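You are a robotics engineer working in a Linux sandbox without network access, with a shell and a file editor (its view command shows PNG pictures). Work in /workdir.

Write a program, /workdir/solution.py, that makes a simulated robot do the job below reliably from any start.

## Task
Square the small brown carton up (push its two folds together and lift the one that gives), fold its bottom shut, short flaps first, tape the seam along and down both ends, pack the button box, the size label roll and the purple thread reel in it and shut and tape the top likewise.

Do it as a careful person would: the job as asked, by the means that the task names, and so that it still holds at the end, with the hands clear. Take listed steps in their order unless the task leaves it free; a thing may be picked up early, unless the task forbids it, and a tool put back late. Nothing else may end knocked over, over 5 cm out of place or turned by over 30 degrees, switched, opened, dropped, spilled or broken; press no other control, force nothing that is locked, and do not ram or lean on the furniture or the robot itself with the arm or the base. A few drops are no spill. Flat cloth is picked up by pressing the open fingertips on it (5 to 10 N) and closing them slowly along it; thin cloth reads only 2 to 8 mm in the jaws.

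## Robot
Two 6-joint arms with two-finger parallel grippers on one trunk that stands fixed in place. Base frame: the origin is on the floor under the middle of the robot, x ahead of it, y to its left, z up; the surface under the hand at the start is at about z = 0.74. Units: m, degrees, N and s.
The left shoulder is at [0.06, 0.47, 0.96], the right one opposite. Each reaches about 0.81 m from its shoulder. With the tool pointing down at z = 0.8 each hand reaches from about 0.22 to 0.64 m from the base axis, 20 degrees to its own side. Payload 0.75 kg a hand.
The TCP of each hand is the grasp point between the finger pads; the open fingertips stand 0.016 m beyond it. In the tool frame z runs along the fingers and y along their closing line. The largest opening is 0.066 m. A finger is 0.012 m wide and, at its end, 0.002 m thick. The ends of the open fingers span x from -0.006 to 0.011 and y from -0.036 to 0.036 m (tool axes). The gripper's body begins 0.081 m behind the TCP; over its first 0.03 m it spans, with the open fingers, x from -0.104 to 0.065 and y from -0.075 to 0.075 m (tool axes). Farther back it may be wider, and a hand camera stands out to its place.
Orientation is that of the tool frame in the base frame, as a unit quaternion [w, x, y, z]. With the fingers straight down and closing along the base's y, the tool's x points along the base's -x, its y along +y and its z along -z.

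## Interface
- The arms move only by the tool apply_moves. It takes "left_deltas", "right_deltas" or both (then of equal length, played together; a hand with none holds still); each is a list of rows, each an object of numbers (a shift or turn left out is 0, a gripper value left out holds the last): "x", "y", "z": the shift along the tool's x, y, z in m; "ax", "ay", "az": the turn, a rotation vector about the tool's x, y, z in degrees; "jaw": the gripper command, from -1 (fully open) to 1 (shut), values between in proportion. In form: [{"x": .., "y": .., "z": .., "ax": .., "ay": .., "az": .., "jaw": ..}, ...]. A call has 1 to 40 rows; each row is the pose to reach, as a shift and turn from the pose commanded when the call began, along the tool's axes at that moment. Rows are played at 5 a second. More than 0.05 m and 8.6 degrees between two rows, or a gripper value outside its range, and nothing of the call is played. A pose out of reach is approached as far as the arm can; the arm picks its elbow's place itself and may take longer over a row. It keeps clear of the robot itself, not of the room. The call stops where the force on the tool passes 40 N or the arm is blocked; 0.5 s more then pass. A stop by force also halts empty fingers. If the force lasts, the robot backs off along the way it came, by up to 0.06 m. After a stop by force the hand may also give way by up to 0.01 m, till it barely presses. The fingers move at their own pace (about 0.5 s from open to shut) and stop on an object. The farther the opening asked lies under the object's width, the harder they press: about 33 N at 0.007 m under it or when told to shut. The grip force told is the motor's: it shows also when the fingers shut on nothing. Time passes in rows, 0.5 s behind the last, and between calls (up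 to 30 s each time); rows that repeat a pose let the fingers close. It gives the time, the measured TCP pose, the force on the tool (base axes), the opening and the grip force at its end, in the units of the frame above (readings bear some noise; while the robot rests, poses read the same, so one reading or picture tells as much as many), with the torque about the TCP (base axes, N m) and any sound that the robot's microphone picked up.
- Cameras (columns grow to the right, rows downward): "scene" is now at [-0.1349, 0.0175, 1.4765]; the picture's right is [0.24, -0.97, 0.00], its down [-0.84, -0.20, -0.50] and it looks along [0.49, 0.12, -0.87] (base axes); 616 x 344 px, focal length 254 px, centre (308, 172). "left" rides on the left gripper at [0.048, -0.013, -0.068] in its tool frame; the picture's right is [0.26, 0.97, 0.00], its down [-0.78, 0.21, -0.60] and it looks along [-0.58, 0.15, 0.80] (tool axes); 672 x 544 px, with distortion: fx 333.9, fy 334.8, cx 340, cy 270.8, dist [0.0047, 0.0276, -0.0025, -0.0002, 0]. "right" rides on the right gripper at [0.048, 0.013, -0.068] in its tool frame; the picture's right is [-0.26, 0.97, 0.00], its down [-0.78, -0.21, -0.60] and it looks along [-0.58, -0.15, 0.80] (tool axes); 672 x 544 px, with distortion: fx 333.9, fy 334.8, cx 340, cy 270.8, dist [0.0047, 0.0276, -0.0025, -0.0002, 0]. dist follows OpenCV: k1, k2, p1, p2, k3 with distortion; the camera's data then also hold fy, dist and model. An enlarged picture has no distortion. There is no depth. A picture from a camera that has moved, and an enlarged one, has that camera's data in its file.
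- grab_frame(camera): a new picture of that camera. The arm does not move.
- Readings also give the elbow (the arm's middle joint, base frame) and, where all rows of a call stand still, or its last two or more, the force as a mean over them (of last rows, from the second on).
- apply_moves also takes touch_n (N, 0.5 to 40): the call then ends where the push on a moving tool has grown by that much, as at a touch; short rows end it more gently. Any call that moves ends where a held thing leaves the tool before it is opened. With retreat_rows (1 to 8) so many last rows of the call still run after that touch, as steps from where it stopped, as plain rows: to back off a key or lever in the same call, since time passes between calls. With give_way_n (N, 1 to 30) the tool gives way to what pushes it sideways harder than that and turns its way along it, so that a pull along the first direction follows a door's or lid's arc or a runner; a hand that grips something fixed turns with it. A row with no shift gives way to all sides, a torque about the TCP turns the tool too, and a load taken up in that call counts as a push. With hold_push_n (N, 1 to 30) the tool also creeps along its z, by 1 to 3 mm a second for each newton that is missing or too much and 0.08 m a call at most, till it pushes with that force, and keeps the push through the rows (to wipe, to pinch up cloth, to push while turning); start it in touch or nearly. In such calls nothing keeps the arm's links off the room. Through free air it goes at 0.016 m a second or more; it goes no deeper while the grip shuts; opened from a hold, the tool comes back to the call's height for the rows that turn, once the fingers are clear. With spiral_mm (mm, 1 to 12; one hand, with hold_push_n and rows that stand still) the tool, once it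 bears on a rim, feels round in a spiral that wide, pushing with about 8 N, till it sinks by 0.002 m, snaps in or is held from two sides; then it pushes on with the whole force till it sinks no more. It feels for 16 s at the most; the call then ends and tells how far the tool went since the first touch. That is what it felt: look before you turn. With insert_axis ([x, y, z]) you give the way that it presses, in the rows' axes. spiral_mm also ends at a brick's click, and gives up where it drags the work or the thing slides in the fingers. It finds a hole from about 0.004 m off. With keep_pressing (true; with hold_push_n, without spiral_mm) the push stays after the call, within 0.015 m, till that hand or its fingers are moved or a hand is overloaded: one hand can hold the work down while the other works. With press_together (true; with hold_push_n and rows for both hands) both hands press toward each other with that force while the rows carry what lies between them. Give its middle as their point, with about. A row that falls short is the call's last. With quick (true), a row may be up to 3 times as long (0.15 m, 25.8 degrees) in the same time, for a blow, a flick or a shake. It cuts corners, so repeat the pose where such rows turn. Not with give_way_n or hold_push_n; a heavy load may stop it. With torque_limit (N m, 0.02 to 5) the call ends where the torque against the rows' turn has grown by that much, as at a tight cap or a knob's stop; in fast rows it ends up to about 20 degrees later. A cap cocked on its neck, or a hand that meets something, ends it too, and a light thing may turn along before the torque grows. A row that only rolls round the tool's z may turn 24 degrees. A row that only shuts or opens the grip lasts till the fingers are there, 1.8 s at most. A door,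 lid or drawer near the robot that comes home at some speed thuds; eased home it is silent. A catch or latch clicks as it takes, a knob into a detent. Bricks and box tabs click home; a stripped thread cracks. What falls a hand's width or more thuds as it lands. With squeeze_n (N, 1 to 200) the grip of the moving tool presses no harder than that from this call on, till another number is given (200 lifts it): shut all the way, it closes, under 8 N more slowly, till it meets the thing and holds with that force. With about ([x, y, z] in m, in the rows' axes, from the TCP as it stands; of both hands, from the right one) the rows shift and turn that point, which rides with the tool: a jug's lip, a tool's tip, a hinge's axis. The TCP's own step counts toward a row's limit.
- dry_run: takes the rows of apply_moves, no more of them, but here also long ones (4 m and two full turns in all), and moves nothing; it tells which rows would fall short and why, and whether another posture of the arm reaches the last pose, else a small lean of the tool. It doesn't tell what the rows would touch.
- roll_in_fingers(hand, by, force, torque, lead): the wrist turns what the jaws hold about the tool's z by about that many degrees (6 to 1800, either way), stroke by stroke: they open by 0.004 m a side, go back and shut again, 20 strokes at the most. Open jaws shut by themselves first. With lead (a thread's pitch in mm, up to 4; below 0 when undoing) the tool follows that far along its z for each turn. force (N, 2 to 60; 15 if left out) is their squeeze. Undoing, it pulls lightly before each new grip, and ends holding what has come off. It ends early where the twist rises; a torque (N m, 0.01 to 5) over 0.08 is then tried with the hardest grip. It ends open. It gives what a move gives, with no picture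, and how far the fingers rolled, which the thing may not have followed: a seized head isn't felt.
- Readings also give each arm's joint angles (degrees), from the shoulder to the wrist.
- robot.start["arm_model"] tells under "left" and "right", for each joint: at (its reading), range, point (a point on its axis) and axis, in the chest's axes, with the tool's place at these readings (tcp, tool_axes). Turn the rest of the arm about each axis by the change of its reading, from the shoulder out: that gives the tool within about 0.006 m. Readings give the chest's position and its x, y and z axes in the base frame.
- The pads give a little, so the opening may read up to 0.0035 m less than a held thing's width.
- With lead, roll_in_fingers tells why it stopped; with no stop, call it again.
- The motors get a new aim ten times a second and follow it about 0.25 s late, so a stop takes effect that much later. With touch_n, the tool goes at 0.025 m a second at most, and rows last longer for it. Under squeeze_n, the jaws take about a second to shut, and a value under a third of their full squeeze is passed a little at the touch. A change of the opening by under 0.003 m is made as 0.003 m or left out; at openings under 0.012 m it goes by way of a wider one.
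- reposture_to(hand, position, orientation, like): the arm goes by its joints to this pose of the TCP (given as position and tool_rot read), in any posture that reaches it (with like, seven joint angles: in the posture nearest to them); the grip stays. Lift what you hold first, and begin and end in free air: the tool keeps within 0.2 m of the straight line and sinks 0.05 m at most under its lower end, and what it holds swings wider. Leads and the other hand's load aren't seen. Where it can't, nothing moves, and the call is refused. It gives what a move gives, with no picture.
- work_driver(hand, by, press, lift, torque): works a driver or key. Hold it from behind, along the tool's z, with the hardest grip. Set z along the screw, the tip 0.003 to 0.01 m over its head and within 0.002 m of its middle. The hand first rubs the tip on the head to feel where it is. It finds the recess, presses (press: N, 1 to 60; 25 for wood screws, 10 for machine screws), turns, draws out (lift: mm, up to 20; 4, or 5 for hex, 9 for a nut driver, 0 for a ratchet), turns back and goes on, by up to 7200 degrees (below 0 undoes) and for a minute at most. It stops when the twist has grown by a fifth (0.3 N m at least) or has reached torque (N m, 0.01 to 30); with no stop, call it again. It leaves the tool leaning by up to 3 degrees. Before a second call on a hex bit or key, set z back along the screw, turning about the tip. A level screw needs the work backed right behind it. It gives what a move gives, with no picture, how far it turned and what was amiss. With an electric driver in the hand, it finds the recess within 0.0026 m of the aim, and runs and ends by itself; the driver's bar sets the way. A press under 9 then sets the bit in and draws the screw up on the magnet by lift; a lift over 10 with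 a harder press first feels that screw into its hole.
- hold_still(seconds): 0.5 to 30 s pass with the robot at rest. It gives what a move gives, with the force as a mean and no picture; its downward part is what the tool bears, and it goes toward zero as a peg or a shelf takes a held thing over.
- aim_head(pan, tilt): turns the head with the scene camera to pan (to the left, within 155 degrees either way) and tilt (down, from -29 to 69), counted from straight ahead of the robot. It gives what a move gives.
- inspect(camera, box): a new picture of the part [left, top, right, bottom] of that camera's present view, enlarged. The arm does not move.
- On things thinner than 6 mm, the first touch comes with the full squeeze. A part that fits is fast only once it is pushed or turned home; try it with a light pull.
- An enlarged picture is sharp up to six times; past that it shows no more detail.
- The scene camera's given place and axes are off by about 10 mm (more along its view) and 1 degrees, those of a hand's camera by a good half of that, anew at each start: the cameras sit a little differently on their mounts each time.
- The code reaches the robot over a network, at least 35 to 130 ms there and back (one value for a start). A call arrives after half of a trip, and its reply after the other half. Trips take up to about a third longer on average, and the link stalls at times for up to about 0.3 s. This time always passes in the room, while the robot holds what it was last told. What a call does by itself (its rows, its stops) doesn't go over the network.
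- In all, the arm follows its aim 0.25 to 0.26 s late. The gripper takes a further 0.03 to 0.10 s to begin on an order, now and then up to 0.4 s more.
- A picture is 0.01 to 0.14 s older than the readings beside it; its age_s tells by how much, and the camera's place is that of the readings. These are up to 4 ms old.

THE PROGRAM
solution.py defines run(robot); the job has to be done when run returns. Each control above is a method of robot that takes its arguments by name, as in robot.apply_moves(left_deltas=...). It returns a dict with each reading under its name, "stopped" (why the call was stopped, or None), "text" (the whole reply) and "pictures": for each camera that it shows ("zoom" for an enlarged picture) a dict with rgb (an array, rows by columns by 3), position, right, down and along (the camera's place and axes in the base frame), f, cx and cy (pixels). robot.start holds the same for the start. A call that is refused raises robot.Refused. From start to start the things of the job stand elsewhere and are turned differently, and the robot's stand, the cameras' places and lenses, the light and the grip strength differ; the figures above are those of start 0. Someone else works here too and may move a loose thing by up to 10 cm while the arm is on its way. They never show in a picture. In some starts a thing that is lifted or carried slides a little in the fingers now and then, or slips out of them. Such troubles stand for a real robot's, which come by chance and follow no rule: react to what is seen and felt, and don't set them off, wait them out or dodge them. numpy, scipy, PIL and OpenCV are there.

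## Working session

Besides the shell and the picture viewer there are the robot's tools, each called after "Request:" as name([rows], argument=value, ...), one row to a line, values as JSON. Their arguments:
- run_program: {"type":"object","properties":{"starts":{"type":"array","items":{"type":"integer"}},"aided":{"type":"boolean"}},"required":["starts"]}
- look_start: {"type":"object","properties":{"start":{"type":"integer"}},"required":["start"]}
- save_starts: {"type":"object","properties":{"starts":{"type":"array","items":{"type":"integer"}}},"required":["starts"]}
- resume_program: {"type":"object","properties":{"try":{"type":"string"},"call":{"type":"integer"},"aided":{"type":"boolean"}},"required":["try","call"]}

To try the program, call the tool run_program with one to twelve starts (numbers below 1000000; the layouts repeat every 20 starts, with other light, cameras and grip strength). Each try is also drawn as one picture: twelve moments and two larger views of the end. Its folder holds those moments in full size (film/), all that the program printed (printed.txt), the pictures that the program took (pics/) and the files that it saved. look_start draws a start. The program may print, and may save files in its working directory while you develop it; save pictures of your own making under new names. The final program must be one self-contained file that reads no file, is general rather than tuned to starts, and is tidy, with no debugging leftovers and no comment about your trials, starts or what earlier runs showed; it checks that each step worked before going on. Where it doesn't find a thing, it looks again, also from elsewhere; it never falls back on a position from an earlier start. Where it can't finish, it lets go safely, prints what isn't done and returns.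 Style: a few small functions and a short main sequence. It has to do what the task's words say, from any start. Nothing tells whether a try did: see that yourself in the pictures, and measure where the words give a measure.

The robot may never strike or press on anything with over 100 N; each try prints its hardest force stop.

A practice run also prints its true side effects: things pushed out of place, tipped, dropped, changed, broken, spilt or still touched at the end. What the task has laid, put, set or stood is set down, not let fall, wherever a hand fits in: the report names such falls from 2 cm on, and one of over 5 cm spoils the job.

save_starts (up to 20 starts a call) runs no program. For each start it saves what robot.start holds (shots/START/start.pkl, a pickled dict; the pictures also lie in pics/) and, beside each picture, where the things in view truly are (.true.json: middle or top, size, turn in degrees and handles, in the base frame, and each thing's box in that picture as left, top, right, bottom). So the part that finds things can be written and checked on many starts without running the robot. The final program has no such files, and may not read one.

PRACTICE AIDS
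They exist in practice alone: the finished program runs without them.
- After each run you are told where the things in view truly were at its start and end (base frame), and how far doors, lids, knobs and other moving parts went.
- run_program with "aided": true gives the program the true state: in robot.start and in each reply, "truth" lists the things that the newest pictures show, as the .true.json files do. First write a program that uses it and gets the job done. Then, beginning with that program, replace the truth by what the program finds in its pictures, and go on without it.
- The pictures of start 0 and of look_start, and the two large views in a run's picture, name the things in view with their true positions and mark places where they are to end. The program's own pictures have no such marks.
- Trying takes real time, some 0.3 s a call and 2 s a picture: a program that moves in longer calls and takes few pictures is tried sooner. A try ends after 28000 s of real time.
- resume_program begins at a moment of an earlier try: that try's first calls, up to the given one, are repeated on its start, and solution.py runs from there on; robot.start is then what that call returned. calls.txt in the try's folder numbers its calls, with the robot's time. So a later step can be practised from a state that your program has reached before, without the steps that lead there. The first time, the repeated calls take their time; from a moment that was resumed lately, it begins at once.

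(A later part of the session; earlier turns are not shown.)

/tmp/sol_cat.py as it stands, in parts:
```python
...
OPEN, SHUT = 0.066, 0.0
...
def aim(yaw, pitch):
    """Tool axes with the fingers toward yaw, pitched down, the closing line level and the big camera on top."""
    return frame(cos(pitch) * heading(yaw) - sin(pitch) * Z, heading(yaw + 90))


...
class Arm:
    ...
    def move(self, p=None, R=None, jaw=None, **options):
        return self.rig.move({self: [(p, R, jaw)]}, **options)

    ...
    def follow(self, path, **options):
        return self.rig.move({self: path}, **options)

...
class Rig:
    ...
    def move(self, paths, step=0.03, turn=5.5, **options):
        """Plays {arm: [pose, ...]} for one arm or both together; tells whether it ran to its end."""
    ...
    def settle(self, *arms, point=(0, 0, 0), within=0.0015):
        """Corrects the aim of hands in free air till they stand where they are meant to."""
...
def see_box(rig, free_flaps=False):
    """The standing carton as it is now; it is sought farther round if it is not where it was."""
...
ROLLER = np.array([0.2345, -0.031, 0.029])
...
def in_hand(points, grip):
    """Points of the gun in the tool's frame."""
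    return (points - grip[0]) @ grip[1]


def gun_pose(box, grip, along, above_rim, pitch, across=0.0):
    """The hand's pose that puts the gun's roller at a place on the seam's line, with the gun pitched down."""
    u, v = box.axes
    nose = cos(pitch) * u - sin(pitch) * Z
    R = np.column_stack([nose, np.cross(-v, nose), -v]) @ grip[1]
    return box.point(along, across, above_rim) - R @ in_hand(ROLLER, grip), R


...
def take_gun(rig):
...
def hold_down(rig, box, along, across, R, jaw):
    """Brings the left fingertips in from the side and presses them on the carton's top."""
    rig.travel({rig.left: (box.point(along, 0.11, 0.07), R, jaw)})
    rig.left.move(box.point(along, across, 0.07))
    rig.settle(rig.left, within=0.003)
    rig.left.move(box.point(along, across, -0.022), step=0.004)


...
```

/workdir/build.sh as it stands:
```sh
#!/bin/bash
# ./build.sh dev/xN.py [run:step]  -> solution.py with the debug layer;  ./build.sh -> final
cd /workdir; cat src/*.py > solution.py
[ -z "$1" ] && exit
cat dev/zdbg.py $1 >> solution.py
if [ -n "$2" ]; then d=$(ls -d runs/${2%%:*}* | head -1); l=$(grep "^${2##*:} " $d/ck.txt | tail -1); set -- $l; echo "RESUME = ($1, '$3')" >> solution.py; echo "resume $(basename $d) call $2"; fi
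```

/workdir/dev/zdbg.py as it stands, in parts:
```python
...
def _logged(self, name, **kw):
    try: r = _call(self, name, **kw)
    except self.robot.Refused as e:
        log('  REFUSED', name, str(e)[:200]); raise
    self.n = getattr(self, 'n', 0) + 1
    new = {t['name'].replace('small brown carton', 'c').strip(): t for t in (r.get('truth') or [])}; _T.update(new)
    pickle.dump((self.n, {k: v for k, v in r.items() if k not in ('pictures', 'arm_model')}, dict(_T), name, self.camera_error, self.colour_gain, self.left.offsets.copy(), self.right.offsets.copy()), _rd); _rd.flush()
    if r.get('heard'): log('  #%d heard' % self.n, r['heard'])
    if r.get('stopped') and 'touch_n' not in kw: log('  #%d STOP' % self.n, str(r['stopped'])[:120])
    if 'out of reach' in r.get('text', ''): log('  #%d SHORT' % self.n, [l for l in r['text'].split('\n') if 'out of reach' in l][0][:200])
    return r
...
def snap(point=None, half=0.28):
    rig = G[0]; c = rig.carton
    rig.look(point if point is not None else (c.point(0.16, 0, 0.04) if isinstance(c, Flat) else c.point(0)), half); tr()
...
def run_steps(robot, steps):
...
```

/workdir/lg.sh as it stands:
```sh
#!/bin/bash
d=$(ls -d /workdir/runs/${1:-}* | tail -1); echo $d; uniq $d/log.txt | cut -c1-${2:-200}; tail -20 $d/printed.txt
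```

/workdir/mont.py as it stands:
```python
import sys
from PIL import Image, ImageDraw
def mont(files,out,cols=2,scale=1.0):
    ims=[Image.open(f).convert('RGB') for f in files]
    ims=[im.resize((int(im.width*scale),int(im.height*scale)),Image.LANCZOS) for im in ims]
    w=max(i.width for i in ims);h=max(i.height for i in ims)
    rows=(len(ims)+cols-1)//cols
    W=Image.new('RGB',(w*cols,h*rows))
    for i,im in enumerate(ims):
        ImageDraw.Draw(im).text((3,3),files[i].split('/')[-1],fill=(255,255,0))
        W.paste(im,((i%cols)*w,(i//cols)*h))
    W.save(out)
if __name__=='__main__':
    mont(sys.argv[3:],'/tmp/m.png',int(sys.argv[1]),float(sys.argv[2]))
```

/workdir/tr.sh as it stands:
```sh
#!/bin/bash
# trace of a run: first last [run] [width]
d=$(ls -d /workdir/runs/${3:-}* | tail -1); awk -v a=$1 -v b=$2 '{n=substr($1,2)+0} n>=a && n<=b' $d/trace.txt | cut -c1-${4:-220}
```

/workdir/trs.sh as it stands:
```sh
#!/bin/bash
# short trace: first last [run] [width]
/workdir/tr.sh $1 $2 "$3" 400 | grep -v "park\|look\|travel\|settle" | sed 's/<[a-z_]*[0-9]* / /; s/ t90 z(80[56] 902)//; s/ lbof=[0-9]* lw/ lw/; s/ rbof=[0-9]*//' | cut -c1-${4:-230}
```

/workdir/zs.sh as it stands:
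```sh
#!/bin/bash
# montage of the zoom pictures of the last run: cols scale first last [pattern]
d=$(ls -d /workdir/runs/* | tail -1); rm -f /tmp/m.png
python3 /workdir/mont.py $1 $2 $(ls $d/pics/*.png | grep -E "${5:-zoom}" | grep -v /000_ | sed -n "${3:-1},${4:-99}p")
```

Request:
resume_program(try="061_start6", call=229, aided=true)

```text
start 6: the program ran to its end; ended at 671 s after 33 calls; force stops 0; side effects: parcel gun is still touched; picture: runs/066_start6/film.png
truly, at the start (base frame, m): small brown carton middle [0.477, -0.115, 0.742], turned -90.0 degrees; button box middle [0.369, 0.05, 0.756], turned -152.0 degrees; small brown carton inside top [0.435, -0.115, 0.808], turned -90.0 degrees; size label roll middle [0.498, 0.131, 0.755], turned 73.0 degrees; purple thread reel middle [0.507, 0.04, 0.769], turned -40.0 degrees; small brown carton left bottom flap middle [0.4, -0.085, 0.748], turned to 0.0 degrees (shut 90.0, open 0.0); small brown carton front bottom flap middle [0.396, -0.115, 0.742], turned to 0.0 degrees (shut 90.0, open 0.0); small brown carton back bottom flap middle [0.396, -0.245, 0.75], turned to 0.0 degrees (shut 90.0, open 0.0); green thumb knob middle [0.449, 0.21, 0.757], turned -90.0 degrees; small brown carton left wall middle [0.477, -0.085, 0.748], turned to 2.0 degrees (shut 90.0, open 0.0); blue thumb knob middle [0.501, 0.21, 0.757], turned -90.0 degrees; tension spring middle [0.449, 0.26, 0.757], turned -90.0 degrees; small brown carton back wall middle [0.477, -0.245, 0.75], turned to 178.0 degrees (shut 90.0, open 0.0); tension spring middle [0.501, 0.26, 0.757], turned -90.0 degrees; yellow thumb knob middle [0.553, 0.21, 0.757], turned -90.0 degrees; spring peg board middle [0.527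, 0.235, 0.747], turned -90.0 degrees
truly, at the end (base frame, m): small brown carton middle [0.371, -0.186, 0.854], turned -32.0 degrees; button box middle [0.369, 0.05, 0.756], turned -152.0 degrees; small brown carton inside top [0.406, -0.129, 0.896], turned -32.0 degrees; size label roll middle [0.498, 0.131, 0.755], turned 73.0 degrees; purple thread reel middle [0.507, 0.04, 0.769], turned -40.0 degrees; red tape gun middle [0.451, -0.345, 1.01], turned 40.0 degrees; small brown carton front bottom flap middle [0.383, -0.166, 0.925], turned to 46.3 degrees (shut 90.0, open 0.0); small brown carton right bottom flap middle [0.463, -0.163, 0.899], turned to 88.4 degrees (shut 90.0, open 0.0); small brown carton right wall middle [0.49, -0.182, 0.854], turned to 87.7 degrees (shut 90.0, open 0.0); small brown carton back bottom flap middle [0.432, -0.098, 0.922], turned to 53.1 degrees (shut 90.0, open 0.0); small brown carton left bottom flap middle [0.354, -0.098, 0.899], turned to 88.7 degrees (shut 90.0, open 0.0); small brown carton right top flap middle [0.491, -0.182, 0.777], turned to -1.1 degrees (shut 90.0, open 0.0); small brown carton front top flap middle [0.371, -0.185, 0.773], turned to 1.0 degrees (shut 90.0, open 0.0); small brown carton back wall middle [0.446, -0.075, 0.854], turned to 92.3 degrees (shut 90.0, open 0.0); small brown carton left wall middle [0.326, -0.079, 0.854], turned to 87.7 degrees (shut 90.0, open 0.0); tension spring middle [0.449, 0.26, 0.757], turned -90.0 degrees
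truly, parts that move: small brown carton left bottom flap turns from 90 (shut) to 0 (open) degrees: 0 at the start, 0 to 88.7 on the way, 88.7 at the end; small brown carton front bottom flap turns from 90 (shut) to 0 (open) degrees: 0 at the start, 0 to 46.3 on the way, 46.3 at the end; small brown carton back bottom flap turns from 90 (shut) to 0 (open) degrees: 0 at the start, 0 to 53.1 on the way, 53.1 at the end; small brown carton left wall turns from 90 (shut) to 0 (open) degrees: 2 at the start, 2 to 87.7 on the way, 87.7 at the end; small brown carton back wall turns from 90 (shut) to 0 (open) degrees: 178 at the start, 92.3 to 178 on the way, 92.3 at the end; small brown carton right bottom flap turns from 90 (shut) to 0 (open) degrees: 88.4 at the start, 88.4 to 88.4 on the way, 88.4 at the end; small brown carton right top flap turns from 90 (shut) to 0 (open) degrees: -1.1 at the start, -1.1 to -1.1 on the way, -1.1 at the end; small brown carton front top flap turns from 90 (shut) to 0 (open) degrees: 1 at the start, 1 to 1 on the way, 1 at the end
```

```bash
cd /workdir && ./lg.sh | grep -v "  true" | cut -c1-150
```

```text
/workdir/runs/066_start6
== 9 test #229 t=603
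    the tape gun (441 -488) 10 err (3 1)
grip t625.6 turn -0.5 shift (-3 0 0) force 20.2 w 0.0218 F [-3.3, 0.1, 2.5] T [-0.06, 0.15, 0.19]
up t627.8 turn 10.6 shift (0 0 4) force 19.8 w 0.0218 F [8.3, -1.3, -10.8] T [-0.15, 0.46, -0.1]
aloft t642.7 turn 12.8 shift (-8 0 0) force 20.2 w 0.0218 F [1.9, -0.2, -9.6] T [0.23, 0.09, -0.17]
row t643.5 turn 12.2 shift (-8 0 -1) force 20.1 w 0.0218 F [-0.7, -0.2, 0.4] T [0.18, 0.18, 0.17]
row t644.3 turn 12.5 shift (-8 0 -1) force 20.9 w 0.0218 F [1.0, -0.6, -0.4] T [0.14, 0.17, 0.22]
row t645.1 turn 12.3 shift (-7 -1 -1) force 19.9 w 0.0218 F [0.1, -1.2, -0.7] T [0.16, 0.17, 0.19]
row t646.0 turn 12.4 shift (-8 -1 -2) force 19.6 w 0.0218 F [0.3, -1.2, -0.6] T [-0.15, 0.19, 0.25]
row t646.8 turn 12.8 shift (-8 -2 -1) force 19.9 w 0.0218 F [-0.3, -1.4, 0.0] T [-0.03, 0.14, 0.19]
row t647.6 turn 12.4 shift (-7 -2 -1) force 19.3 w 0.0218 F [-6.2, -0.8, -4.9] T [-0.11, 0.12, 0.25]
aloft t649.6 turn 12.7 shift (-8 0 -1) force 19.6 w 0.0218 F [2.0, 0.3, -6.8] T [0.02, 0.27, -0.13]
see t651.5 turn 12.9 shift (-8 -2 -1) force 20.1 w 0.0218 F [-6.1, -1.0, -5.4] T [-0.13, 0.08, 0.19]
aloft t653.4 turn 12.8 shift (-7 0 0) force 19.6 w 0.0218 F [1.5, 0.3, -7.9] T [-0.02, 0.23, -0.14]
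see t655.2 turn 12.3 shift (-7 -2 -2) force 19.8 w 0.0218 F [-4.6, -1.1, -4.2] T [-0.12, 0.13, 0.23]
aloft t657.0 turn 12.7 shift (-8 0 0) force 20.3 w 0.0218 F [0.9, 0.3, -8.2] T [-0.04, 0.26, -0.15]
see t658.8 turn 12.8 shift (-7 -2 -2) force 20.3 w 0.0218 F [-3.1, 0.0, -3.6] T [-0.12, 0.11, 0.22]
aloft t660.6 turn 12.9 shift (-8 0 0) force 20.5 w 0.0218 F [1.1, 1.1, -9.0] T [-0.02, 0.28, -0.14]
see t662.4 turn 12.8 shift (-7 -2 -1) force 20.2 w 0.0218 F [-6.4, -1.2, -4.3] T [-0.11, 0.12, 0.22]
aloft t664.4 turn 12.7 shift (-8 0 0) force 20.5 w 0.0218 F [3.5, -1.2, -6.4] T [0.04, 0.28, -0.1]
see t666.2 turn 12.8 shift (-7 -2 -2) force 20.4 w 0.0218 F [-5.6, -0.9, -4.1] T [-0.14, 0.14, 0.26]
aloft t668.0 turn 12.4 shift (-8 0 -1) force 19.8 w 0.0218 F [0.2, 0.7, -8.4] T [-0.02, 0.26, -0.14]
see t669.8 turn 12.8 shift (-7 -2 -2) force 20.1 w 0.0218 F [-8.7, -0.6, -6.2] T [-0.11, 0.15, 0.22]
== end #261 t=670
```

```bash
cd /workdir && cp dev/x5.py dev/x6.py && cat > dev/x5.py <<'E'
def weak_take_gun(rig):
    rig.right.move(squeeze_n=21); take_gun(rig)
TEST = [None] * 9 + [weak_take_gun, tape_seam, put_gun_back]
def run(robot): run_steps(robot, TEST)
E
./build.sh dev/x5.py 061:9
```

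```text
resume 061_start6 call 229
```

Request:
resume_program(try="061_start6", call=229, aided=true)

```text
start 6: the program ran to its end; ended at 783 s after 74 calls; force stops 0; side effects: parcel back bottom is still touched; picture: runs/067_start6/film.png
truly, at the start (base frame, m): small brown carton middle [0.477, -0.115, 0.742], turned -90.0 degrees; button box middle [0.369, 0.05, 0.756], turned -152.0 degrees; small brown carton inside top [0.435, -0.115, 0.808], turned -90.0 degrees; size label roll middle [0.498, 0.131, 0.755], turned 73.0 degrees; purple thread reel middle [0.507, 0.04, 0.769], turned -40.0 degrees; small brown carton left bottom flap middle [0.4, -0.085, 0.748], turned to 0.0 degrees (shut 90.0, open 0.0); small brown carton front bottom flap middle [0.396, -0.115, 0.742], turned to 0.0 degrees (shut 90.0, open 0.0); small brown carton back bottom flap middle [0.396, -0.245, 0.75], turned to 0.0 degrees (shut 90.0, open 0.0); green thumb knob middle [0.449, 0.21, 0.757], turned -90.0 degrees; small brown carton left wall middle [0.477, -0.085, 0.748], turned to 2.0 degrees (shut 90.0, open 0.0); blue thumb knob middle [0.501, 0.21, 0.757], turned -90.0 degrees; tension spring middle [0.449, 0.26, 0.757], turned -90.0 degrees; small brown carton back wall middle [0.477, -0.245, 0.75], turned to 178.0 degrees (shut 90.0, open 0.0); tension spring middle [0.501, 0.26, 0.757], turned -90.0 degrees; yellow thumb knob middle [0.553, 0.21, 0.757], turned -90.0 degrees; spring peg board middle [0.527, 0.235, 0.747], turned -90.0 degrees
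truly, at the end (base frame, m): small brown carton middle [0.292, -0.289, 0.737], turned -52.0 degrees; button box middle [0.369, 0.05, 0.756], turned -152.0 degrees; small brown carton inside top [0.245, -0.315, 0.795], turned -52.0 degrees; size label roll middle [0.498, 0.131, 0.755], turned 73.0 degrees; purple thread reel middle [0.507, 0.04, 0.769], turned -40.0 degrees; small brown carton right wall middle [0.337, -0.366, 0.816], turned to 87.7 degrees (shut 90.0, open 0.0); small brown carton right bottom flap middle [0.283, -0.368, 0.805], turned to 89.6 degrees (shut 90.0, open 0.0); small brown carton back wall middle [0.265, -0.293, 0.868], turned to 92.3 degrees (shut 90.0, open 0.0); small brown carton back bottom flap middle [0.236, -0.323, 0.827], turned to 90.0 degrees (shut 90.0, open 0.0); small brown carton right top flap middle [0.396, -0.318, 0.83], turned to 0.3 degrees (shut 90.0, open 0.0); small brown carton back top flap middle [0.327, -0.242, 0.883], turned to -1.0 degrees (shut 90.0, open 0.0); tension spring middle [0.449, 0.26, 0.757], turned -90.0 degrees; small brown carton front bottom flap middle [0.247, -0.319, 0.761], turned to 89.2 degrees (shut 90.0, open 0.0); eyelet bar middle [0.462, 0.44, 0.75], turned -88.0 degrees; green thumb knob middle [0.449, 0.21, 0.757], turned -90.0 degrees; small brown carton left bottom flap middle [0.206, -0.269, 0.785], turned to 89.6 degrees (shut 90.0, open 0.0)
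truly, parts that move: small brown carton left bottom flap turns from 90 (shut) to 0 (open) degrees: 0 at the start, 0 to 90.4 on the way, 89.6 at the end; small brown carton front bottom flap turns from 90 (shut) to 0 (open) degrees: 0 at the start, 0 to 89.5 on the way, 89.2 at the end; small brown carton back bottom flap turns from 90 (shut) to 0 (open) degrees: 0 at the start, 0 to 90.4 on the way, 90 at the end; small brown carton left wall turns from 90 (shut) to 0 (open) degrees: 2 at the start, 2 to 87.7 on the way, 87.7 at the end; small brown carton back wall turns from 90 (shut) to 0 (open) degrees: 178 at the start, 92.3 to 178 on the way, 92.3 at the end; small brown carton right bottom flap turns from 90 (shut) to 0 (open) degrees: 88.4 at the start, 88.4 to 90.1 on the way, 89.6 at the end; small brown carton right top flap turns from 90 (shut) to 0 (open) degrees: -1.1 at the start, -1.1 to 0.3 on the way, 0.3 at the end; small brown carton front top flap turns from 90 (shut) to 0 (open) degrees: 1 at the start, 0.2 to 20.2 on the way, 10.7 at the end
```

```bash
cd /workdir && ./lg.sh | grep -v "  true" | cut -c1-150; ./trs.sh 243 300 "" 200; ./zs.sh 3 0.8 2 14
```

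```text
/workdir/runs/067_start6
== 9 weak_take_gun #229 t=603
    the tape gun (442 -488) 10 err (4 1)
    grip [  0.006 -13.688] 0.9799673887724202
== 10 tape_seam #244 t=646
    box #245 (408 -130) yaw -31.5 angle 85.0 flaps [45. 53.] err (-1 1) 0.5 true angle 87.7
  #260 heard rip
  #262 heard rip, rip
  #266 heard rip
  #278 heard snap, rip, rip
  #280 heard rip, rip
  #288 heard snap
== 11 put_gun_back #289 t=740
== end #302 t=782
#243 t646 see_grip1110 |R (439 -330 1038) e(-4 0 -10) F(-6 -1 -5) w22 ROLLER est(113 -176 -42) true(111 -139 -35)
#247 t652 hold_down1157 |L (362 -102 960) e(-3 2 -12) F(-6 10 1) w66
#250 t659 hold_down1159 |L (369 -111 910) e(4 -7 30) F(2 -3 14) w66 || (371 -185 854) y-32 babof=90 batf=2 fbof=88 lw=88
#251 t663 roll1171 |R (537 -192 1006) e(-3 -3 -20) F(2 0 -2) w22 ROLLER est(123 -9 -67) true(118 -13 -64)
#256 t669 roll1171 |R (524 -178 1025) e(17 -8 -1) F(16 4 -2) w22 ROLLER est(109 -5 -48) true(112 -8 -47)
#258 t671 roll1171 |R (531 -180 1065) e(15 -6 0) F(-9 -7 -10) w22 ROLLER est(107 -4 -8) true(111 -5 -7)
#260 t676 roll1171 |R (510 -160 1084) e(10 5 8) F(13 6 4) w22 ROLLER est(64 7 14) true(59 4 16) || (371 -185 854) y-32 babof=90 batf=2 fbof=89 lw=88 HEARD rip
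#262 t679 roll1171 |R (475 -139 1078) e(15 2 9) F(13 5 3) w22 ROLLER est(2 7 14) true(-3 2 15) || (371 -185 854) y-32 babof=90 fbof=89 lw=88 HEARD rip, rip
#264 t682 let_up1163 |L (367 -103 949) e(2 0 -6) F(1 -1 -6) w66 || (371 -186 854) y-32 babof=90 fbof=89 lw=88
#265 t684 let_up1164 |L (371 -1 958) e(1 0 3) F(7 -8 -1) w66
#266 t690 roll1171 |R (374 -74 1078) e(8 9 23) F(1 2 10) w22 ROLLER est(1 15 13) true(2 5 15) || (370 -186 854) y-32 babof=90 fbof=89 lw=88 HEARD rip
#267 t693 roll1171 |R (338 -55 1057) e(9 5 8) F(1 0 2) w22 ROLLER est(0 8 13) true(2 -2 15) || (370 -187 854) y-32 babof=90 fbof=89 lw=88
#270 t698 hold_down1157 |L (450 -145 956) e(-1 0 -16) F(-14 14 1) w0
#275 t707 hold_down1159 |L (456 -150 910) e(4 -5 30) F(2 -2 10) w0
#276 t713 roll1171 |R (251 -1 1052) e(11 4 8) F(0 -10 -2) w22 ROLLER est(-94 7 15) true(-93 -5 14)
#278 t716 roll1171 |R (258 -4 1037) e(8 8 18) F(-1 11 6) w23 ROLLER est(-84 12 2) true(-70 -6 15) HEARD snap, rip, rip
#280 t719 roll1171 |R (261 -2 1011) e(8 12 25) F(0 4 10) w28 ROLLER est(-79 27 -21) true(-49 9 12) || (363 -199 852) y-32 t89 z(804 900) babof=90 batf=-8 fbof=89 ftf=13 lw=88 HEARD rip, rip
#282 t726 roll1171 |R (299 -25 1046) e(7 12 44) F(-2 7 18) w36 ROLLER est(-109 37 -25) true(-42 14 9) || (358 -206 850) y-32 t89 z(802 898) babof=90 batf=-11 fbof=89 ftf=20 lw=88
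#284 t729 let_up1163 |L (452 -145 959) e(1 0 4) F(12 -12 -4) w0
#285 t731 let_up1164 |L (461 -44 961) e(5 -2 6) F(13 -10 -2) w0 || (358 -206 850) y-32 t89 z(802 898) babof=90 batf=-10 fbof=90 ftf=20 lw=88
#288 t740 roll1171 |R (269 -11 1131) e(8 7 1) F(-2 -11 -10) w23 ROLLER est(-148 19 62) true(-153 17 34) || (292 -289 737) y-52 t13 z(714 761) babof=90 fbof=90 ftf=20 lw=88 HEARD snap
#290 t743 put_gun_b1144 |R (427 -465 1129) e(6 4 4) F(-6 4 -9) w23 ROLLER est(259 41 58) true(253 47 38)
#296 t763 put_gun_b1147 |R (503 -477 756) e(4 1 6) F(-5 0 4) w22
#297 t766 grip234 |R (505 -477 758) e(6 1 7) F(-3 2 4) w66
#298 t767 put_gun_b1150 |R (504 -477 833) e(5 1 7) F(6 -1 -6) w66
```

View /tmp/m.png

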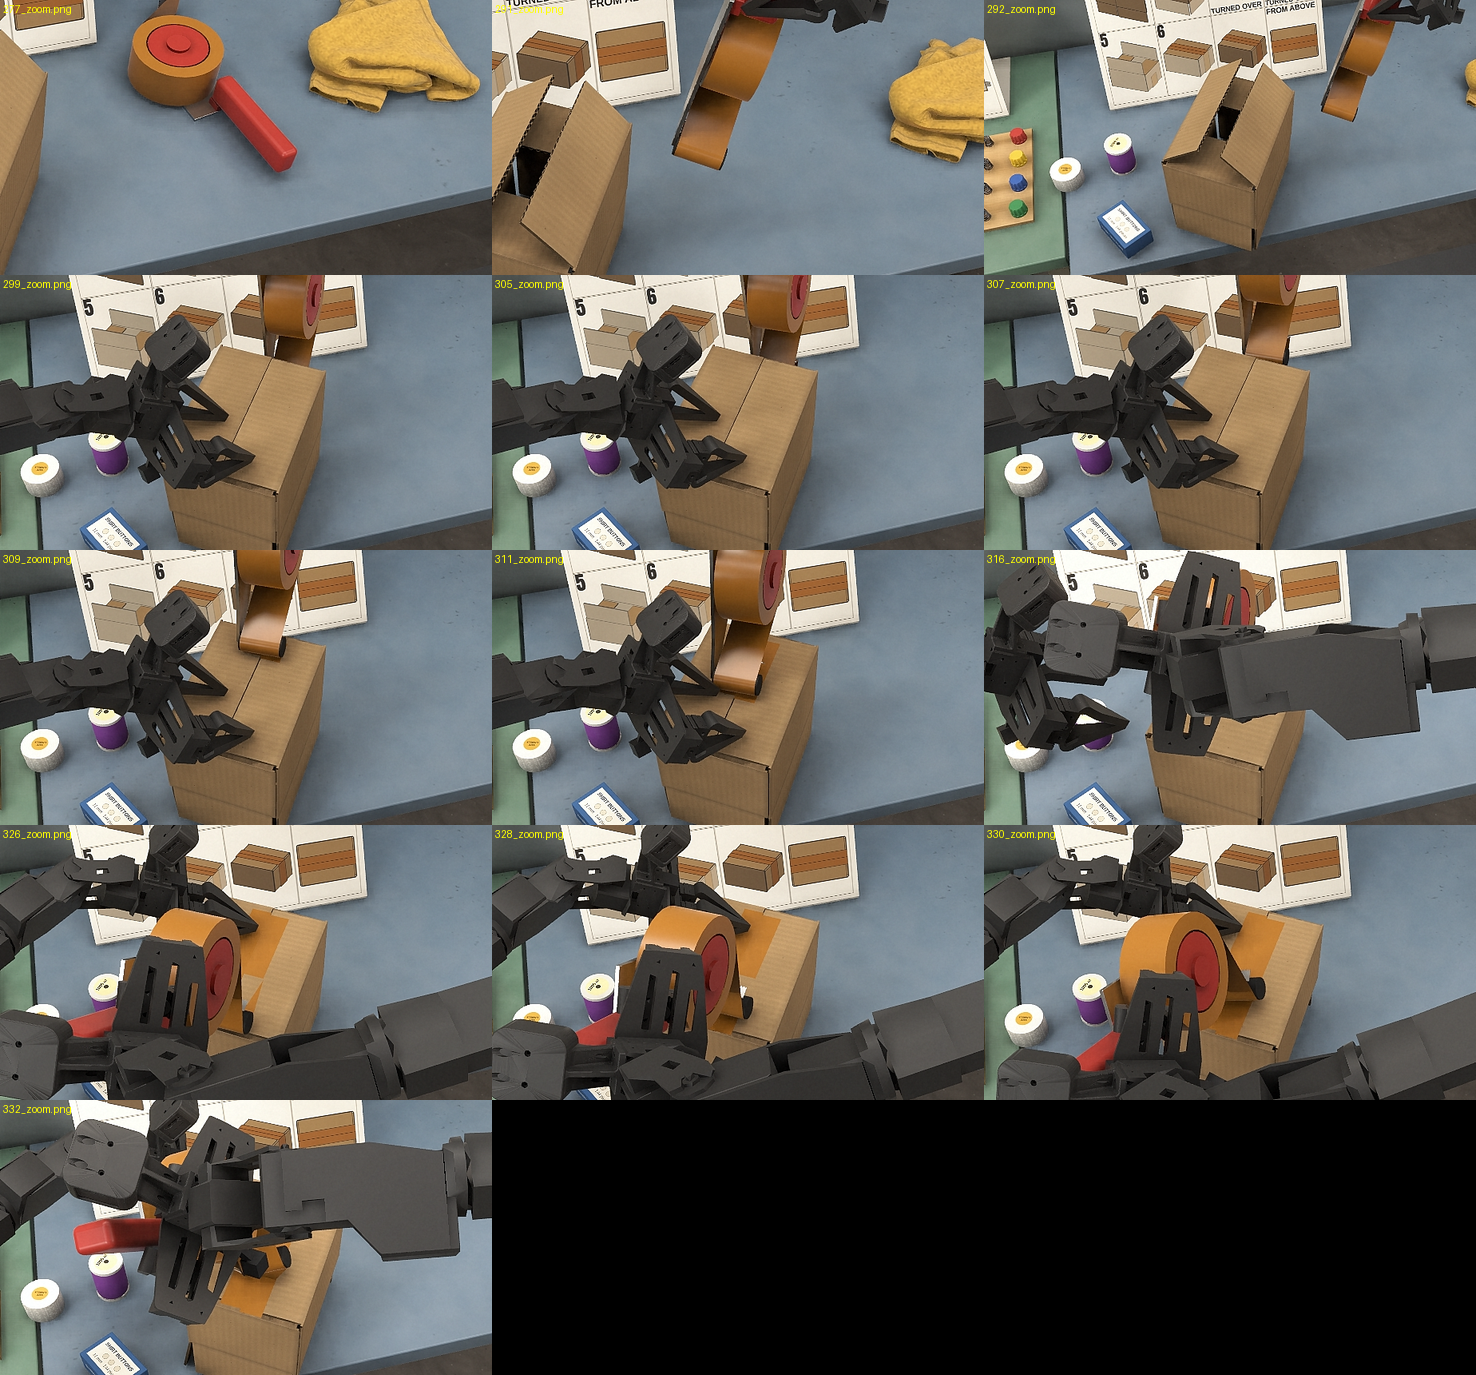

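```bash
cd /workdir && python3 - <<'E'
s=open('dev/zdbg.py').read()
s=s.replace("pickle.dump((self.n, {k: v for k, v in r.items() if k not in ('pictures', 'arm_model')}, dict(_T)","pickle.dump((self.n, dict({k: v for k, v in r.items() if k not in ('pictures', 'arm_model')}, sent=(self.left.sent, self.right.sent)), dict(_T)")
open('dev/zdbg.py','w').write(s)
E
cat > dev/x6.py <<'E'
def test(rig):
    arm, box = rig.right, see_box(rig, free_flaps=True)
    def roll(*places, step=0.004): arm.follow([gun_pose(box, rig.grip, *place) for place in places], step=step, turn=2.5)
    hold_down(rig, box, -0.05, 0, aim(box.yaw - 47, 38), OPEN)
    roll((0.135, 0.05, 85, -0.15), (0.135, 0.05, 85), (0.128, -0.055, 85), step=0.02)
    rig.settle(arm, point=in_hand(ROLLER, rig.grip))
    for u in (0.1, 0.09, 0.082, 0.074):
        rig.heard = ''
        roll((u, -0.055, 85))
        for z in (-0.045, -0.035, -0.025, -0.015, -0.008): roll((u, z, 85))
        if 'rip' in rig.heard: break
        roll((0.128, -0.008, 85)); roll((0.128, -0.055, 85))
        if 'rip' in rig.heard: break
    roll((0.098, 0.014, 90)); roll((0.08, 0.014, 90)); roll((0.06, 0.005, 92))
    for u in (0.05, 0.04, 0.03, 0.02, 0.01, 0, -0.01): roll((u, 0.005, 95))
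    snap()
TEST = [None] * 10 + [test]
def run(robot): run_steps(robot, TEST)
E
./build.sh dev/x6.py 067:10
```

```text
resume 067_start6 call 244
```

Request:
resume_program(try="067_start6", call=244, aided=true)

```text
start 6: the program ran to its end; ended at 740 s after 54 calls; force stops 0; side effects: parcel back bottom is still touched; parcel front bottom is still touched; parcel gun is still touched; picture: runs/068_start6/film.png
truly, at the start (base frame, m): small brown carton middle [0.477, -0.115, 0.742], turned -90.0 degrees; button box middle [0.369, 0.05, 0.756], turned -152.0 degrees; small brown carton inside top [0.435, -0.115, 0.808], turned -90.0 degrees; size label roll middle [0.498, 0.131, 0.755], turned 73.0 degrees; purple thread reel middle [0.507, 0.04, 0.769], turned -40.0 degrees; small brown carton left bottom flap middle [0.4, -0.085, 0.748], turned to 0.0 degrees (shut 90.0, open 0.0); small brown carton front bottom flap middle [0.396, -0.115, 0.742], turned to 0.0 degrees (shut 90.0, open 0.0); small brown carton back bottom flap middle [0.396, -0.245, 0.75], turned to 0.0 degrees (shut 90.0, open 0.0); green thumb knob middle [0.449, 0.21, 0.757], turned -90.0 degrees; small brown carton left wall middle [0.477, -0.085, 0.748], turned to 2.0 degrees (shut 90.0, open 0.0); blue thumb knob middle [0.501, 0.21, 0.757], turned -90.0 degrees; tension spring middle [0.449, 0.26, 0.757], turned -90.0 degrees; small brown carton back wall middle [0.477, -0.245, 0.75], turned to 178.0 degrees (shut 90.0, open 0.0); tension spring middle [0.501, 0.26, 0.757], turned -90.0 degrees; yellow thumb knob middle [0.553, 0.21, 0.757], turned -90.0 degrees; spring peg board middle [0.527, 0.235, 0.747], turned -90.0 degrees
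truly, at the end (base frame, m): small brown carton middle [0.371, -0.184, 0.854], turned -31.0 degrees; button box middle [0.369, 0.05, 0.756], turned -152.0 degrees; small brown carton inside top [0.405, -0.127, 0.896], turned -31.0 degrees; size label roll middle [0.498, 0.131, 0.755], turned 73.0 degrees; purple thread reel middle [0.507, 0.04, 0.769], turned -40.0 degrees; small brown carton left bottom flap middle [0.352, -0.096, 0.898], turned to 90.1 degrees (shut 90.0, open 0.0); small brown carton front bottom flap middle [0.388, -0.155, 0.903], turned to 88.5 degrees (shut 90.0, open 0.0); small brown carton back bottom flap middle [0.427, -0.1, 0.902], turned to 90.4 degrees (shut 90.0, open 0.0); red tape gun middle [0.468, -0.142, 1.053], turned 122.0 degrees; small brown carton left wall middle [0.325, -0.078, 0.854], turned to 87.7 degrees (shut 90.0, open 0.0); small brown carton back wall middle [0.444, -0.072, 0.854], turned to 92.3 degrees (shut 90.0, open 0.0); small brown carton right bottom flap middle [0.463, -0.159, 0.898], turned to 90.0 degrees (shut 90.0, open 0.0); small brown carton left top flap middle [0.325, -0.078, 0.776], turned to 0.0 degrees (shut 90.0, open 0.0); small brown carton back top flap middle [0.443, -0.073, 0.773], turned to 1.7 degrees (shut 90.0, open 0.0); small brown carton front top flap middle [0.371, -0.184, 0.773], turned to 0.5 degrees (shut 90.0, open 0.0); green thumb knob middle [0.449, 0.21, 0.757], turned -90.0 degrees
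truly, parts that move: small brown carton left bottom flap turns from 90 (shut) to 0 (open) degrees: 0 at the start, 0 to 90.1 on the way, 90.1 at the end; small brown carton front bottom flap turns from 90 (shut) to 0 (open) degrees: 0 at the start, 0 to 88.5 on the way, 88.5 at the end; small brown carton back bottom flap turns from 90 (shut) to 0 (open) degrees: 0 at the start, 0 to 90.4 on the way, 90.4 at the end; small brown carton left wall turns from 90 (shut) to 0 (open) degrees: 2 at the start, 2 to 87.7 on the way, 87.7 at the end; small brown carton back wall turns from 90 (shut) to 0 (open) degrees: 178 at the start, 92.3 to 178 on the way, 92.3 at the end; small brown carton right bottom flap turns from 90 (shut) to 0 (open) degrees: 88.4 at the start, 88.4 to 90 on the way, 90 at the end; small brown carton right top flap turns from 90 (shut) to 0 (open) degrees: -1.1 at the start, -1.1 to -1 on the way, -1 at the end; small brown carton front top flap turns from 90 (shut) to 0 (open) degrees: 1 at the start, 0.5 to 1 on the way, 0.5 at the end
```

```bash
cd /workdir && ./trs.sh 250 320 "" 170 | sed 's/roll[0-9]* //'
```

```text
#250 t658 hold_down1159 |L (369 -110 910) e(5 -6 30) F(0 -1 15) w66 || (371 -186 854) y-32 babof=90 fbof=88 lw=88
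#251 t663 |R (538 -192 999) e(-2 -3 -20) F(5 2 0) w22 ROLLER est(123 -9 -74) true(119 12 -69) || (371 -185 854) y-32 babof=90 fbof=88 lw=88
#255 t667 |R (531 -180 1017) e(15 -5 -3) F(16 4 -2) w22 ROLLER est(114 -2 -57) true(112 19 -52)
#256 t668 |R (530 -180 1023) e(14 -5 -6) F(5 -2 -10) w22 ROLLER est(113 -4 -50) true(113 17 -45)
#257 t670 |R (531 -179 1034) e(15 -5 -5) F(5 -2 -11) w22 ROLLER est(113 -3 -39) true(112 17 -35)
#258 t671 |R (531 -179 1044) e(15 -5 -6) F(4 -2 -10) w22 ROLLER est(113 -3 -30) true(113 18 -25)
#259 t672 |R (531 -178 1057) e(15 -4 -2) F(-3 -6 -10) w22 ROLLER est(113 -2 -16) true(112 18 -11)
#260 t673 |R (531 -179 1061) e(15 -4 -5) F(-7 -6 -9) w22 ROLLER est(113 -2 -12) true(112 20 -7)
#261 t675 |R (547 -183 1064) e(7 6 -2) F(-14 -5 -9) w22 ROLLER est(126 4 -9) true(121 23 -4)
#262 t678 |R (546 -183 1017) e(6 6 -2) F(5 2 0) w22 ROLLER est(126 3 -56) true(122 24 -51)
#263 t681 |R (525 -177 1017) e(17 -8 -2) F(17 3 -3) w22 ROLLER est(108 -4 -56) true(111 17 -53)
#264 t682 |R (524 -177 1025) e(16 -8 -4) F(6 -2 -10) w22 ROLLER est(107 -6 -48) true(112 14 -45)
#265 t683 |R (524 -177 1035) e(17 -7 -4) F(6 -1 -10) w22 ROLLER est(107 -5 -38) true(111 15 -36)
#266 t684 |R (524 -177 1044) e(17 -7 -5) F(5 -2 -11) w22 ROLLER est(107 -5 -29) true(111 15 -27)
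#267 t686 |R (525 -175 1054) e(17 -6 -5) F(2 -4 -10) w22 ROLLER est(108 -3 -19) true(113 17 -17)
#268 t687 |R (524 -175 1060) e(17 -6 -7) F(-3 -6 -10) w22 ROLLER est(107 -3 -14) true(111 16 -11)
#269 t689 |R (547 -183 1064) e(7 6 -2) F(-13 -5 -9) w22 ROLLER est(125 4 -9) true(123 25 -5)
#270 t692 |R (546 -183 1017) e(7 6 -3) F(5 4 -2) w22 ROLLER est(125 3 -56) true(123 25 -53)
#271 t695 |R (520 -175 1017) e(19 -10 -2) F(17 3 -1) w22 ROLLER est(104 -4 -56) true(112 15 -54)
#272 t696 |R (519 -175 1025) e(18 -10 -5) F(7 -2 -9) w22 ROLLER est(102 -6 -49) true(112 13 -47)
#273 t698 |R (519 -174 1034) e(19 -9 -5) F(5 -3 -10) w22 ROLLER est(102 -5 -39) true(111 15 -37)
#274 t699 |R (519 -175 1045) e(18 -10 -5) F(5 -2 -9) w22 ROLLER est(102 -6 -29) true(113 14 -27)
#275 t700 |R (519 -174 1053) e(18 -9 -6) F(3 -3 -10) w22 ROLLER est(102 -5 -20) true(112 16 -18)
#276 t701 |R (519 -173 1063) e(18 -8 -3) F(-4 -7 -11) w22 ROLLER est(102 -5 -10) true(111 16 -8)
#277 t704 |R (547 -182 1065) e(7 7 -1) F(-13 -6 -9) w22 ROLLER est(126 4 -8) true(123 26 -7)
#278 t707 |R (547 -183 1016) e(7 6 -3) F(5 3 -1) w22 ROLLER est(125 3 -57) true(121 25 -55)
#279 t710 |R (514 -172 1018) e(21 -11 -1) F(16 4 -3) w23 ROLLER est(98 -5 -56) true(111 16 -55)
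#280 t712 |R (513 -173 1025) e(19 -12 -5) F(6 -2 -10) w23 ROLLER est(98 -7 -49) true(113 14 -49)
#281 t713 |R (514 -172 1035) e(20 -11 -4) F(6 -1 -10) w23 ROLLER est(97 -6 -39) true(112 16 -39)
#282 t714 |R (513 -171 1045) e(20 -11 -5) F(6 -3 -11) w23 ROLLER est(98 -6 -29) true(112 14 -29)
#283 t715 |R (514 -171 1054) e(20 -10 -5) F(4 -4 -10) w23 ROLLER est(98 -6 -19) true(112 16 -19)
#284 t716 |R (513 -171 1063) e(19 -10 -4) F(-2 -6 -10) w23 ROLLER est(98 -6 -11) true(110 14 -11)
#285 t720 |R (547 -183 1065) e(7 6 -2) F(-13 -5 -9) w22 ROLLER est(128 -1 -8) true(125 23 -8) || (371 -184 854) y-31 babof=90 fbof=88 lw=88
#286 t723 |R (546 -182 1017) e(6 7 -2) F(6 4 0) w22 ROLLER est(126 0 -56) true(123 24 -56)
#287 t727 |R (537 -178 1085) e(10 3 -1) F(-13 -6 -10) w22 ROLLER est(103 0 14) true(100 22 14)
#288 t729 |R (522 -167 1086) e(10 5 0) F(14 6 4) w22 ROLLER est(84 2 15) true(78 25 14)
#289 t730 |R (510 -160 1085) e(11 4 9) F(12 5 6) w22 ROLLER est(65 5 14) true(61 27 14)
#290 t731 |R (508 -158 1082) e(9 6 8) F(-10 -5 -4) w22 ROLLER est(53 6 14) true(48 27 15)
#291 t732 |R (501 -155 1082) e(11 4 8) F(12 5 6) w22 ROLLER est(46 4 14) true(41 25 15)
#292 t734 |R (492 -149 1082) e(10 5 9) F(12 5 5) w22 ROLLER est(35 5 14) true(29 28 15)
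#293 t735 |R (484 -143 1082) e(11 5 8) F(12 5 5) w22 ROLLER est(26 6 14) true(20 28 15)
#294 t736 |R (475 -139 1082) e(10 4 8) F(13 6 5) w22 ROLLER est(16 5 14) true(9 27 15)
#295 t737 |R (466 -133 1083) e(10 4 9) F(11 5 5) w22 ROLLER est(6 5 15) true(1 28 15)
#296 t739 |R (461 -133 1083) e(14 0 9) F(12 5 4) w22 ROLLER est(3 4 14) true(-3 27 15)
#298 t740 wait278
```

```bash
cd /workdir && ./trs.sh 236 275 058 190 | grep -i "roll\|HEARD" | cut -c1-200; python3 t/gun.py 068 244 252 | cut -c1-150;  python3 t/gun.py 068 279 284 | cut -c1-150; python3 t/gun.py 067 250 262 | cut -c1-150; python3 t/gun.py 058 236 275 | cut -c1-150; ./zs.sh 2 1 2 2; grep -n "rip" runs/039*/log.txt | head -3; cat dev/e22.py | head -50 | cut -c1-200
```

```text
246 est [ 115 -176  -41] true [ 112 -116  -25] diff(gun axes) [-18.  -1. -59.] handle [-8. -2.  6.] turn [-3.3 16.8  0.7] pitch 86 q [  1. -11. 118.  
247 est [ 115 -175  -41] true [ 111 -116  -26] diff(gun axes) [-18.  -3. -59.] handle [-8. -1.  6.] turn [-3.2 16.5  0.2] pitch 86 q [  1. -11. 118.  
248 est [ 116 -175  -42] true [ 111 -116  -26] diff(gun axes) [-18.  -3. -59.] handle [-9. -2.  6.] turn [-3.2 16.5  0.2] pitch 86 q [  1. -11. 118.  
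249 est [ 116 -175  -42] true [ 111 -116  -26] diff(gun axes) [-18.  -3. -59.] handle [-9. -2.  6.] turn [-3.2 16.5  0.2] pitch 86 q [  1. -11. 118.  
250 est [ 116 -175  -42] true [ 111 -115  -25] diff(gun axes) [-18.  -3. -59.] handle [-9. -2.  7.] turn [-3.3 16.7  0.3] pitch 86 q [  2. -11. 118.  
251 est [123 -50 -69] true [119   8 -69] diff(gun axes) [-16.  -4. -56.] handle [-7. -3.  7.] turn [-3.1 16.2  0.2] pitch 86 q [ 24.  18.  82.  21.  5
252 est [125 -46 -57] true [121  13 -57] diff(gun axes) [-16.  -4. -57.] handle [-7. -3.  7.] turn [-3.1 16.2  0.2] pitch 86 q [ 24.  18.  79.  20.  5
279 est [ 97 -46 -51] true [111  11 -55] diff(gun axes) [-10.  13. -56.] handle [-4. -9.  6.] turn [-3.9 15.7  6. ] pitch 79 q [ 29.  14.  84.  15.  5
280 est [ 97 -48 -44] true [113   8 -49] diff(gun axes) [ -9.  15. -56.] handle [-3. -9.  5.] turn [-3.9 15.4  6.5] pitch 78 q [ 29.  14.  83.  14.  5
281 est [ 96 -47 -33] true [112  11 -39] diff(gun axes) [-10.  15. -58.] handle [-3. -9.  6.] turn [-4.  16.   6.5] pitch 79 q [ 29.  14.  81.  14.  5
282 est [ 97 -47 -23] true [113   9 -29] diff(gun axes) [ -9.  15. -56.] handle [-3. -9.  6.] turn [-3.9 15.5  6.5] pitch 78 q [ 29.  14.  79.  14.  5
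283 est [ 97 -47 -14] true [112  11 -19] diff(gun axes) [-10.  14. -57.] handle [-4. -9.  6.] turn [-4.  16.   6.2] pitch 79 q [ 29.  14.  77.  13.  5
284 est [ 97 -47  -6] true [110   9 -11] diff(gun axes) [ -9.  13. -55.] handle [-3. -9.  6.] turn [-3.7 15.2  5.8] pitch 79 q [ 29.  13.  76.  13.  5
250 est [ 116 -175  -41] true [ 111 -137  -33] diff(gun axes) [ -9.  -4. -38.] handle [-4. -2. 10.] turn [-2.3 12.2 -0.2] pitch 86 q [  2. -11. 118.  
251 est [123 -50 -62] true [118 -16 -64] diff(gun axes) [ -8.  -5. -33.] handle [-3. -2. 10.] turn [-2.1 11.  -0.3] pitch 87 q [ 24.  17.  81.  20.  5
253 est [127 -46 -50] true [121 -10 -52] diff(gun axes) [ -8.  -6. -35.] handle [-3. -2. 11.] turn [-2.1 11.5 -0.8] pitch 87 q [ 24.  18.  78.  20.  5
254 est [127 -42 -45] true [123  -7 -47] diff(gun axes) [ -8.  -4. -35.] handle [-3. -3. 10.] turn [-2.2 11.4  0.1] pitch 86 q [ 24.  19.  76.  19.  5
255 est [128 -41 -44] true [121  -4 -45] diff(gun axes) [ -9.  -6. -35.] handle [-4. -2. 11.] turn [-2.2 11.7 -0.8] pitch 87 q [ 24.  19.  75.  19.  5
256 est [109 -46 -43] true [112 -12 -46] diff(gun axes) [ -6.   3. -33.] handle [-3. -4. 10.] turn [-2.3 10.9  2. ] pitch 83 q [ 27.  15.  81.  16.  5
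258 est [107 -45  -3] true [112  -9  -7] diff(gun axes) [ -6.   5. -36.] handle [-3. -6. 11.] turn [-2.5 11.7  2.8] pitch 85 q [ 26.  17.  71.  17.  6
260 est [ 64 -35  18] true [59  1 16] diff(gun axes) [ -7.  -6. -35.] handle [-2. -5. 11.] turn [-2.2 11.5 -0. ] pitch 93 q [ 27.  16.  69.  21.  67. 
262 est [  3 -35  18] true [-3 -1 15] diff(gun axes) [ -5.  -5. -33.] handle [-1. -5. 10.] turn [-2.1 10.7  0.2] pitch 100 q [ 29.  14.  74.  26.  66.
236 est [78 15 21] true [81 11 28] diff(gun axes) [-2.  7.  3.] handle [-3. -4. -3.] turn [ 0.3 -1.6  2.8] pitch 39 q [ 67.  17.  87. -66.  65.  36.]
237 est [77 15 21] true [81 11 29] diff(gun axes) [-2.  8.  4.] handle [-3. -4. -4.] turn [ 0.4 -2.   3. ] pitch 39 q [ 67.  17.  87. -66.  65.  36.]
11:    heard: rip
15:    heard: rip
19:    heard: rip

def run(robot):
    g = resumed(robot)
    P = [0.41, -0.18, 0.9]; snap(g, P, 0.3)
    m, u, v = tube(g)
    N = {g.L: -v, g.R: v}
    hl = rot(Z, -92) @ X
    RR = {g.L: frame(cd(24)*hl - sd(24)*Z, np.cross(hl, Z)), g.R: frame(cd(50)*v - sd(50)*Z, -np.cross(v, Z))}
    for a in RR:
        if RR[a][2, 0] > 0: RR[a] = RR[a] @ rot(Z, 180)
    def at(a, th, r=0.05, load=0):
        n = N[a]; h = m - 0.066*n + 0.048*Z
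        return tcp(h + r*(cd(th)*Z + sd(th)*n) + 0.005*(sd(th)*Z - cd(th)*n) - load*Z, RR[a]), RR[a], 1
    g.move(g.R, g.R.p + [-0.05, -0.15, 0.02])
    for a in (g.R, g.L):
        p, R, _ = at(a, -25); b = branch(a, [at(a, th) for th in (-25, 0, 90)])
        g.move(a, jaw=1); jgo(g, a, p + 0.06*Z - 0.02*N[a], R, b); settle(g, a, p, 1)
    off = {a: a.p - at(a, -25)[0] for a in N}
    show(g, 'ready', q=True); snap(g, m + 0.05*Z, 0.25)
    def arc(t0, t1):
        g.play({a: [(at(a, th)[0] + off[a], at(a, th)[1]) for th in np.linspace(t0, t1, 2 + abs(t1 - t0)//6)] for a in N})
        show(g, 'arc %d' % t1); snap(g, m + 0.05*Z, 0.25)
    for t0, t1 in ((-25, 15), (15, 35), (35, 60), (60, 85), (85, 105)):
        arc(t0, t1)
    g.call('hold_still', seconds=20); carton(g.last)
    g.play({a: [(a.p + 0.08*Z,)] for a in N}, step=0.01); snap(g, m + 0.05*Z, 0.25)
    flush(g)
```

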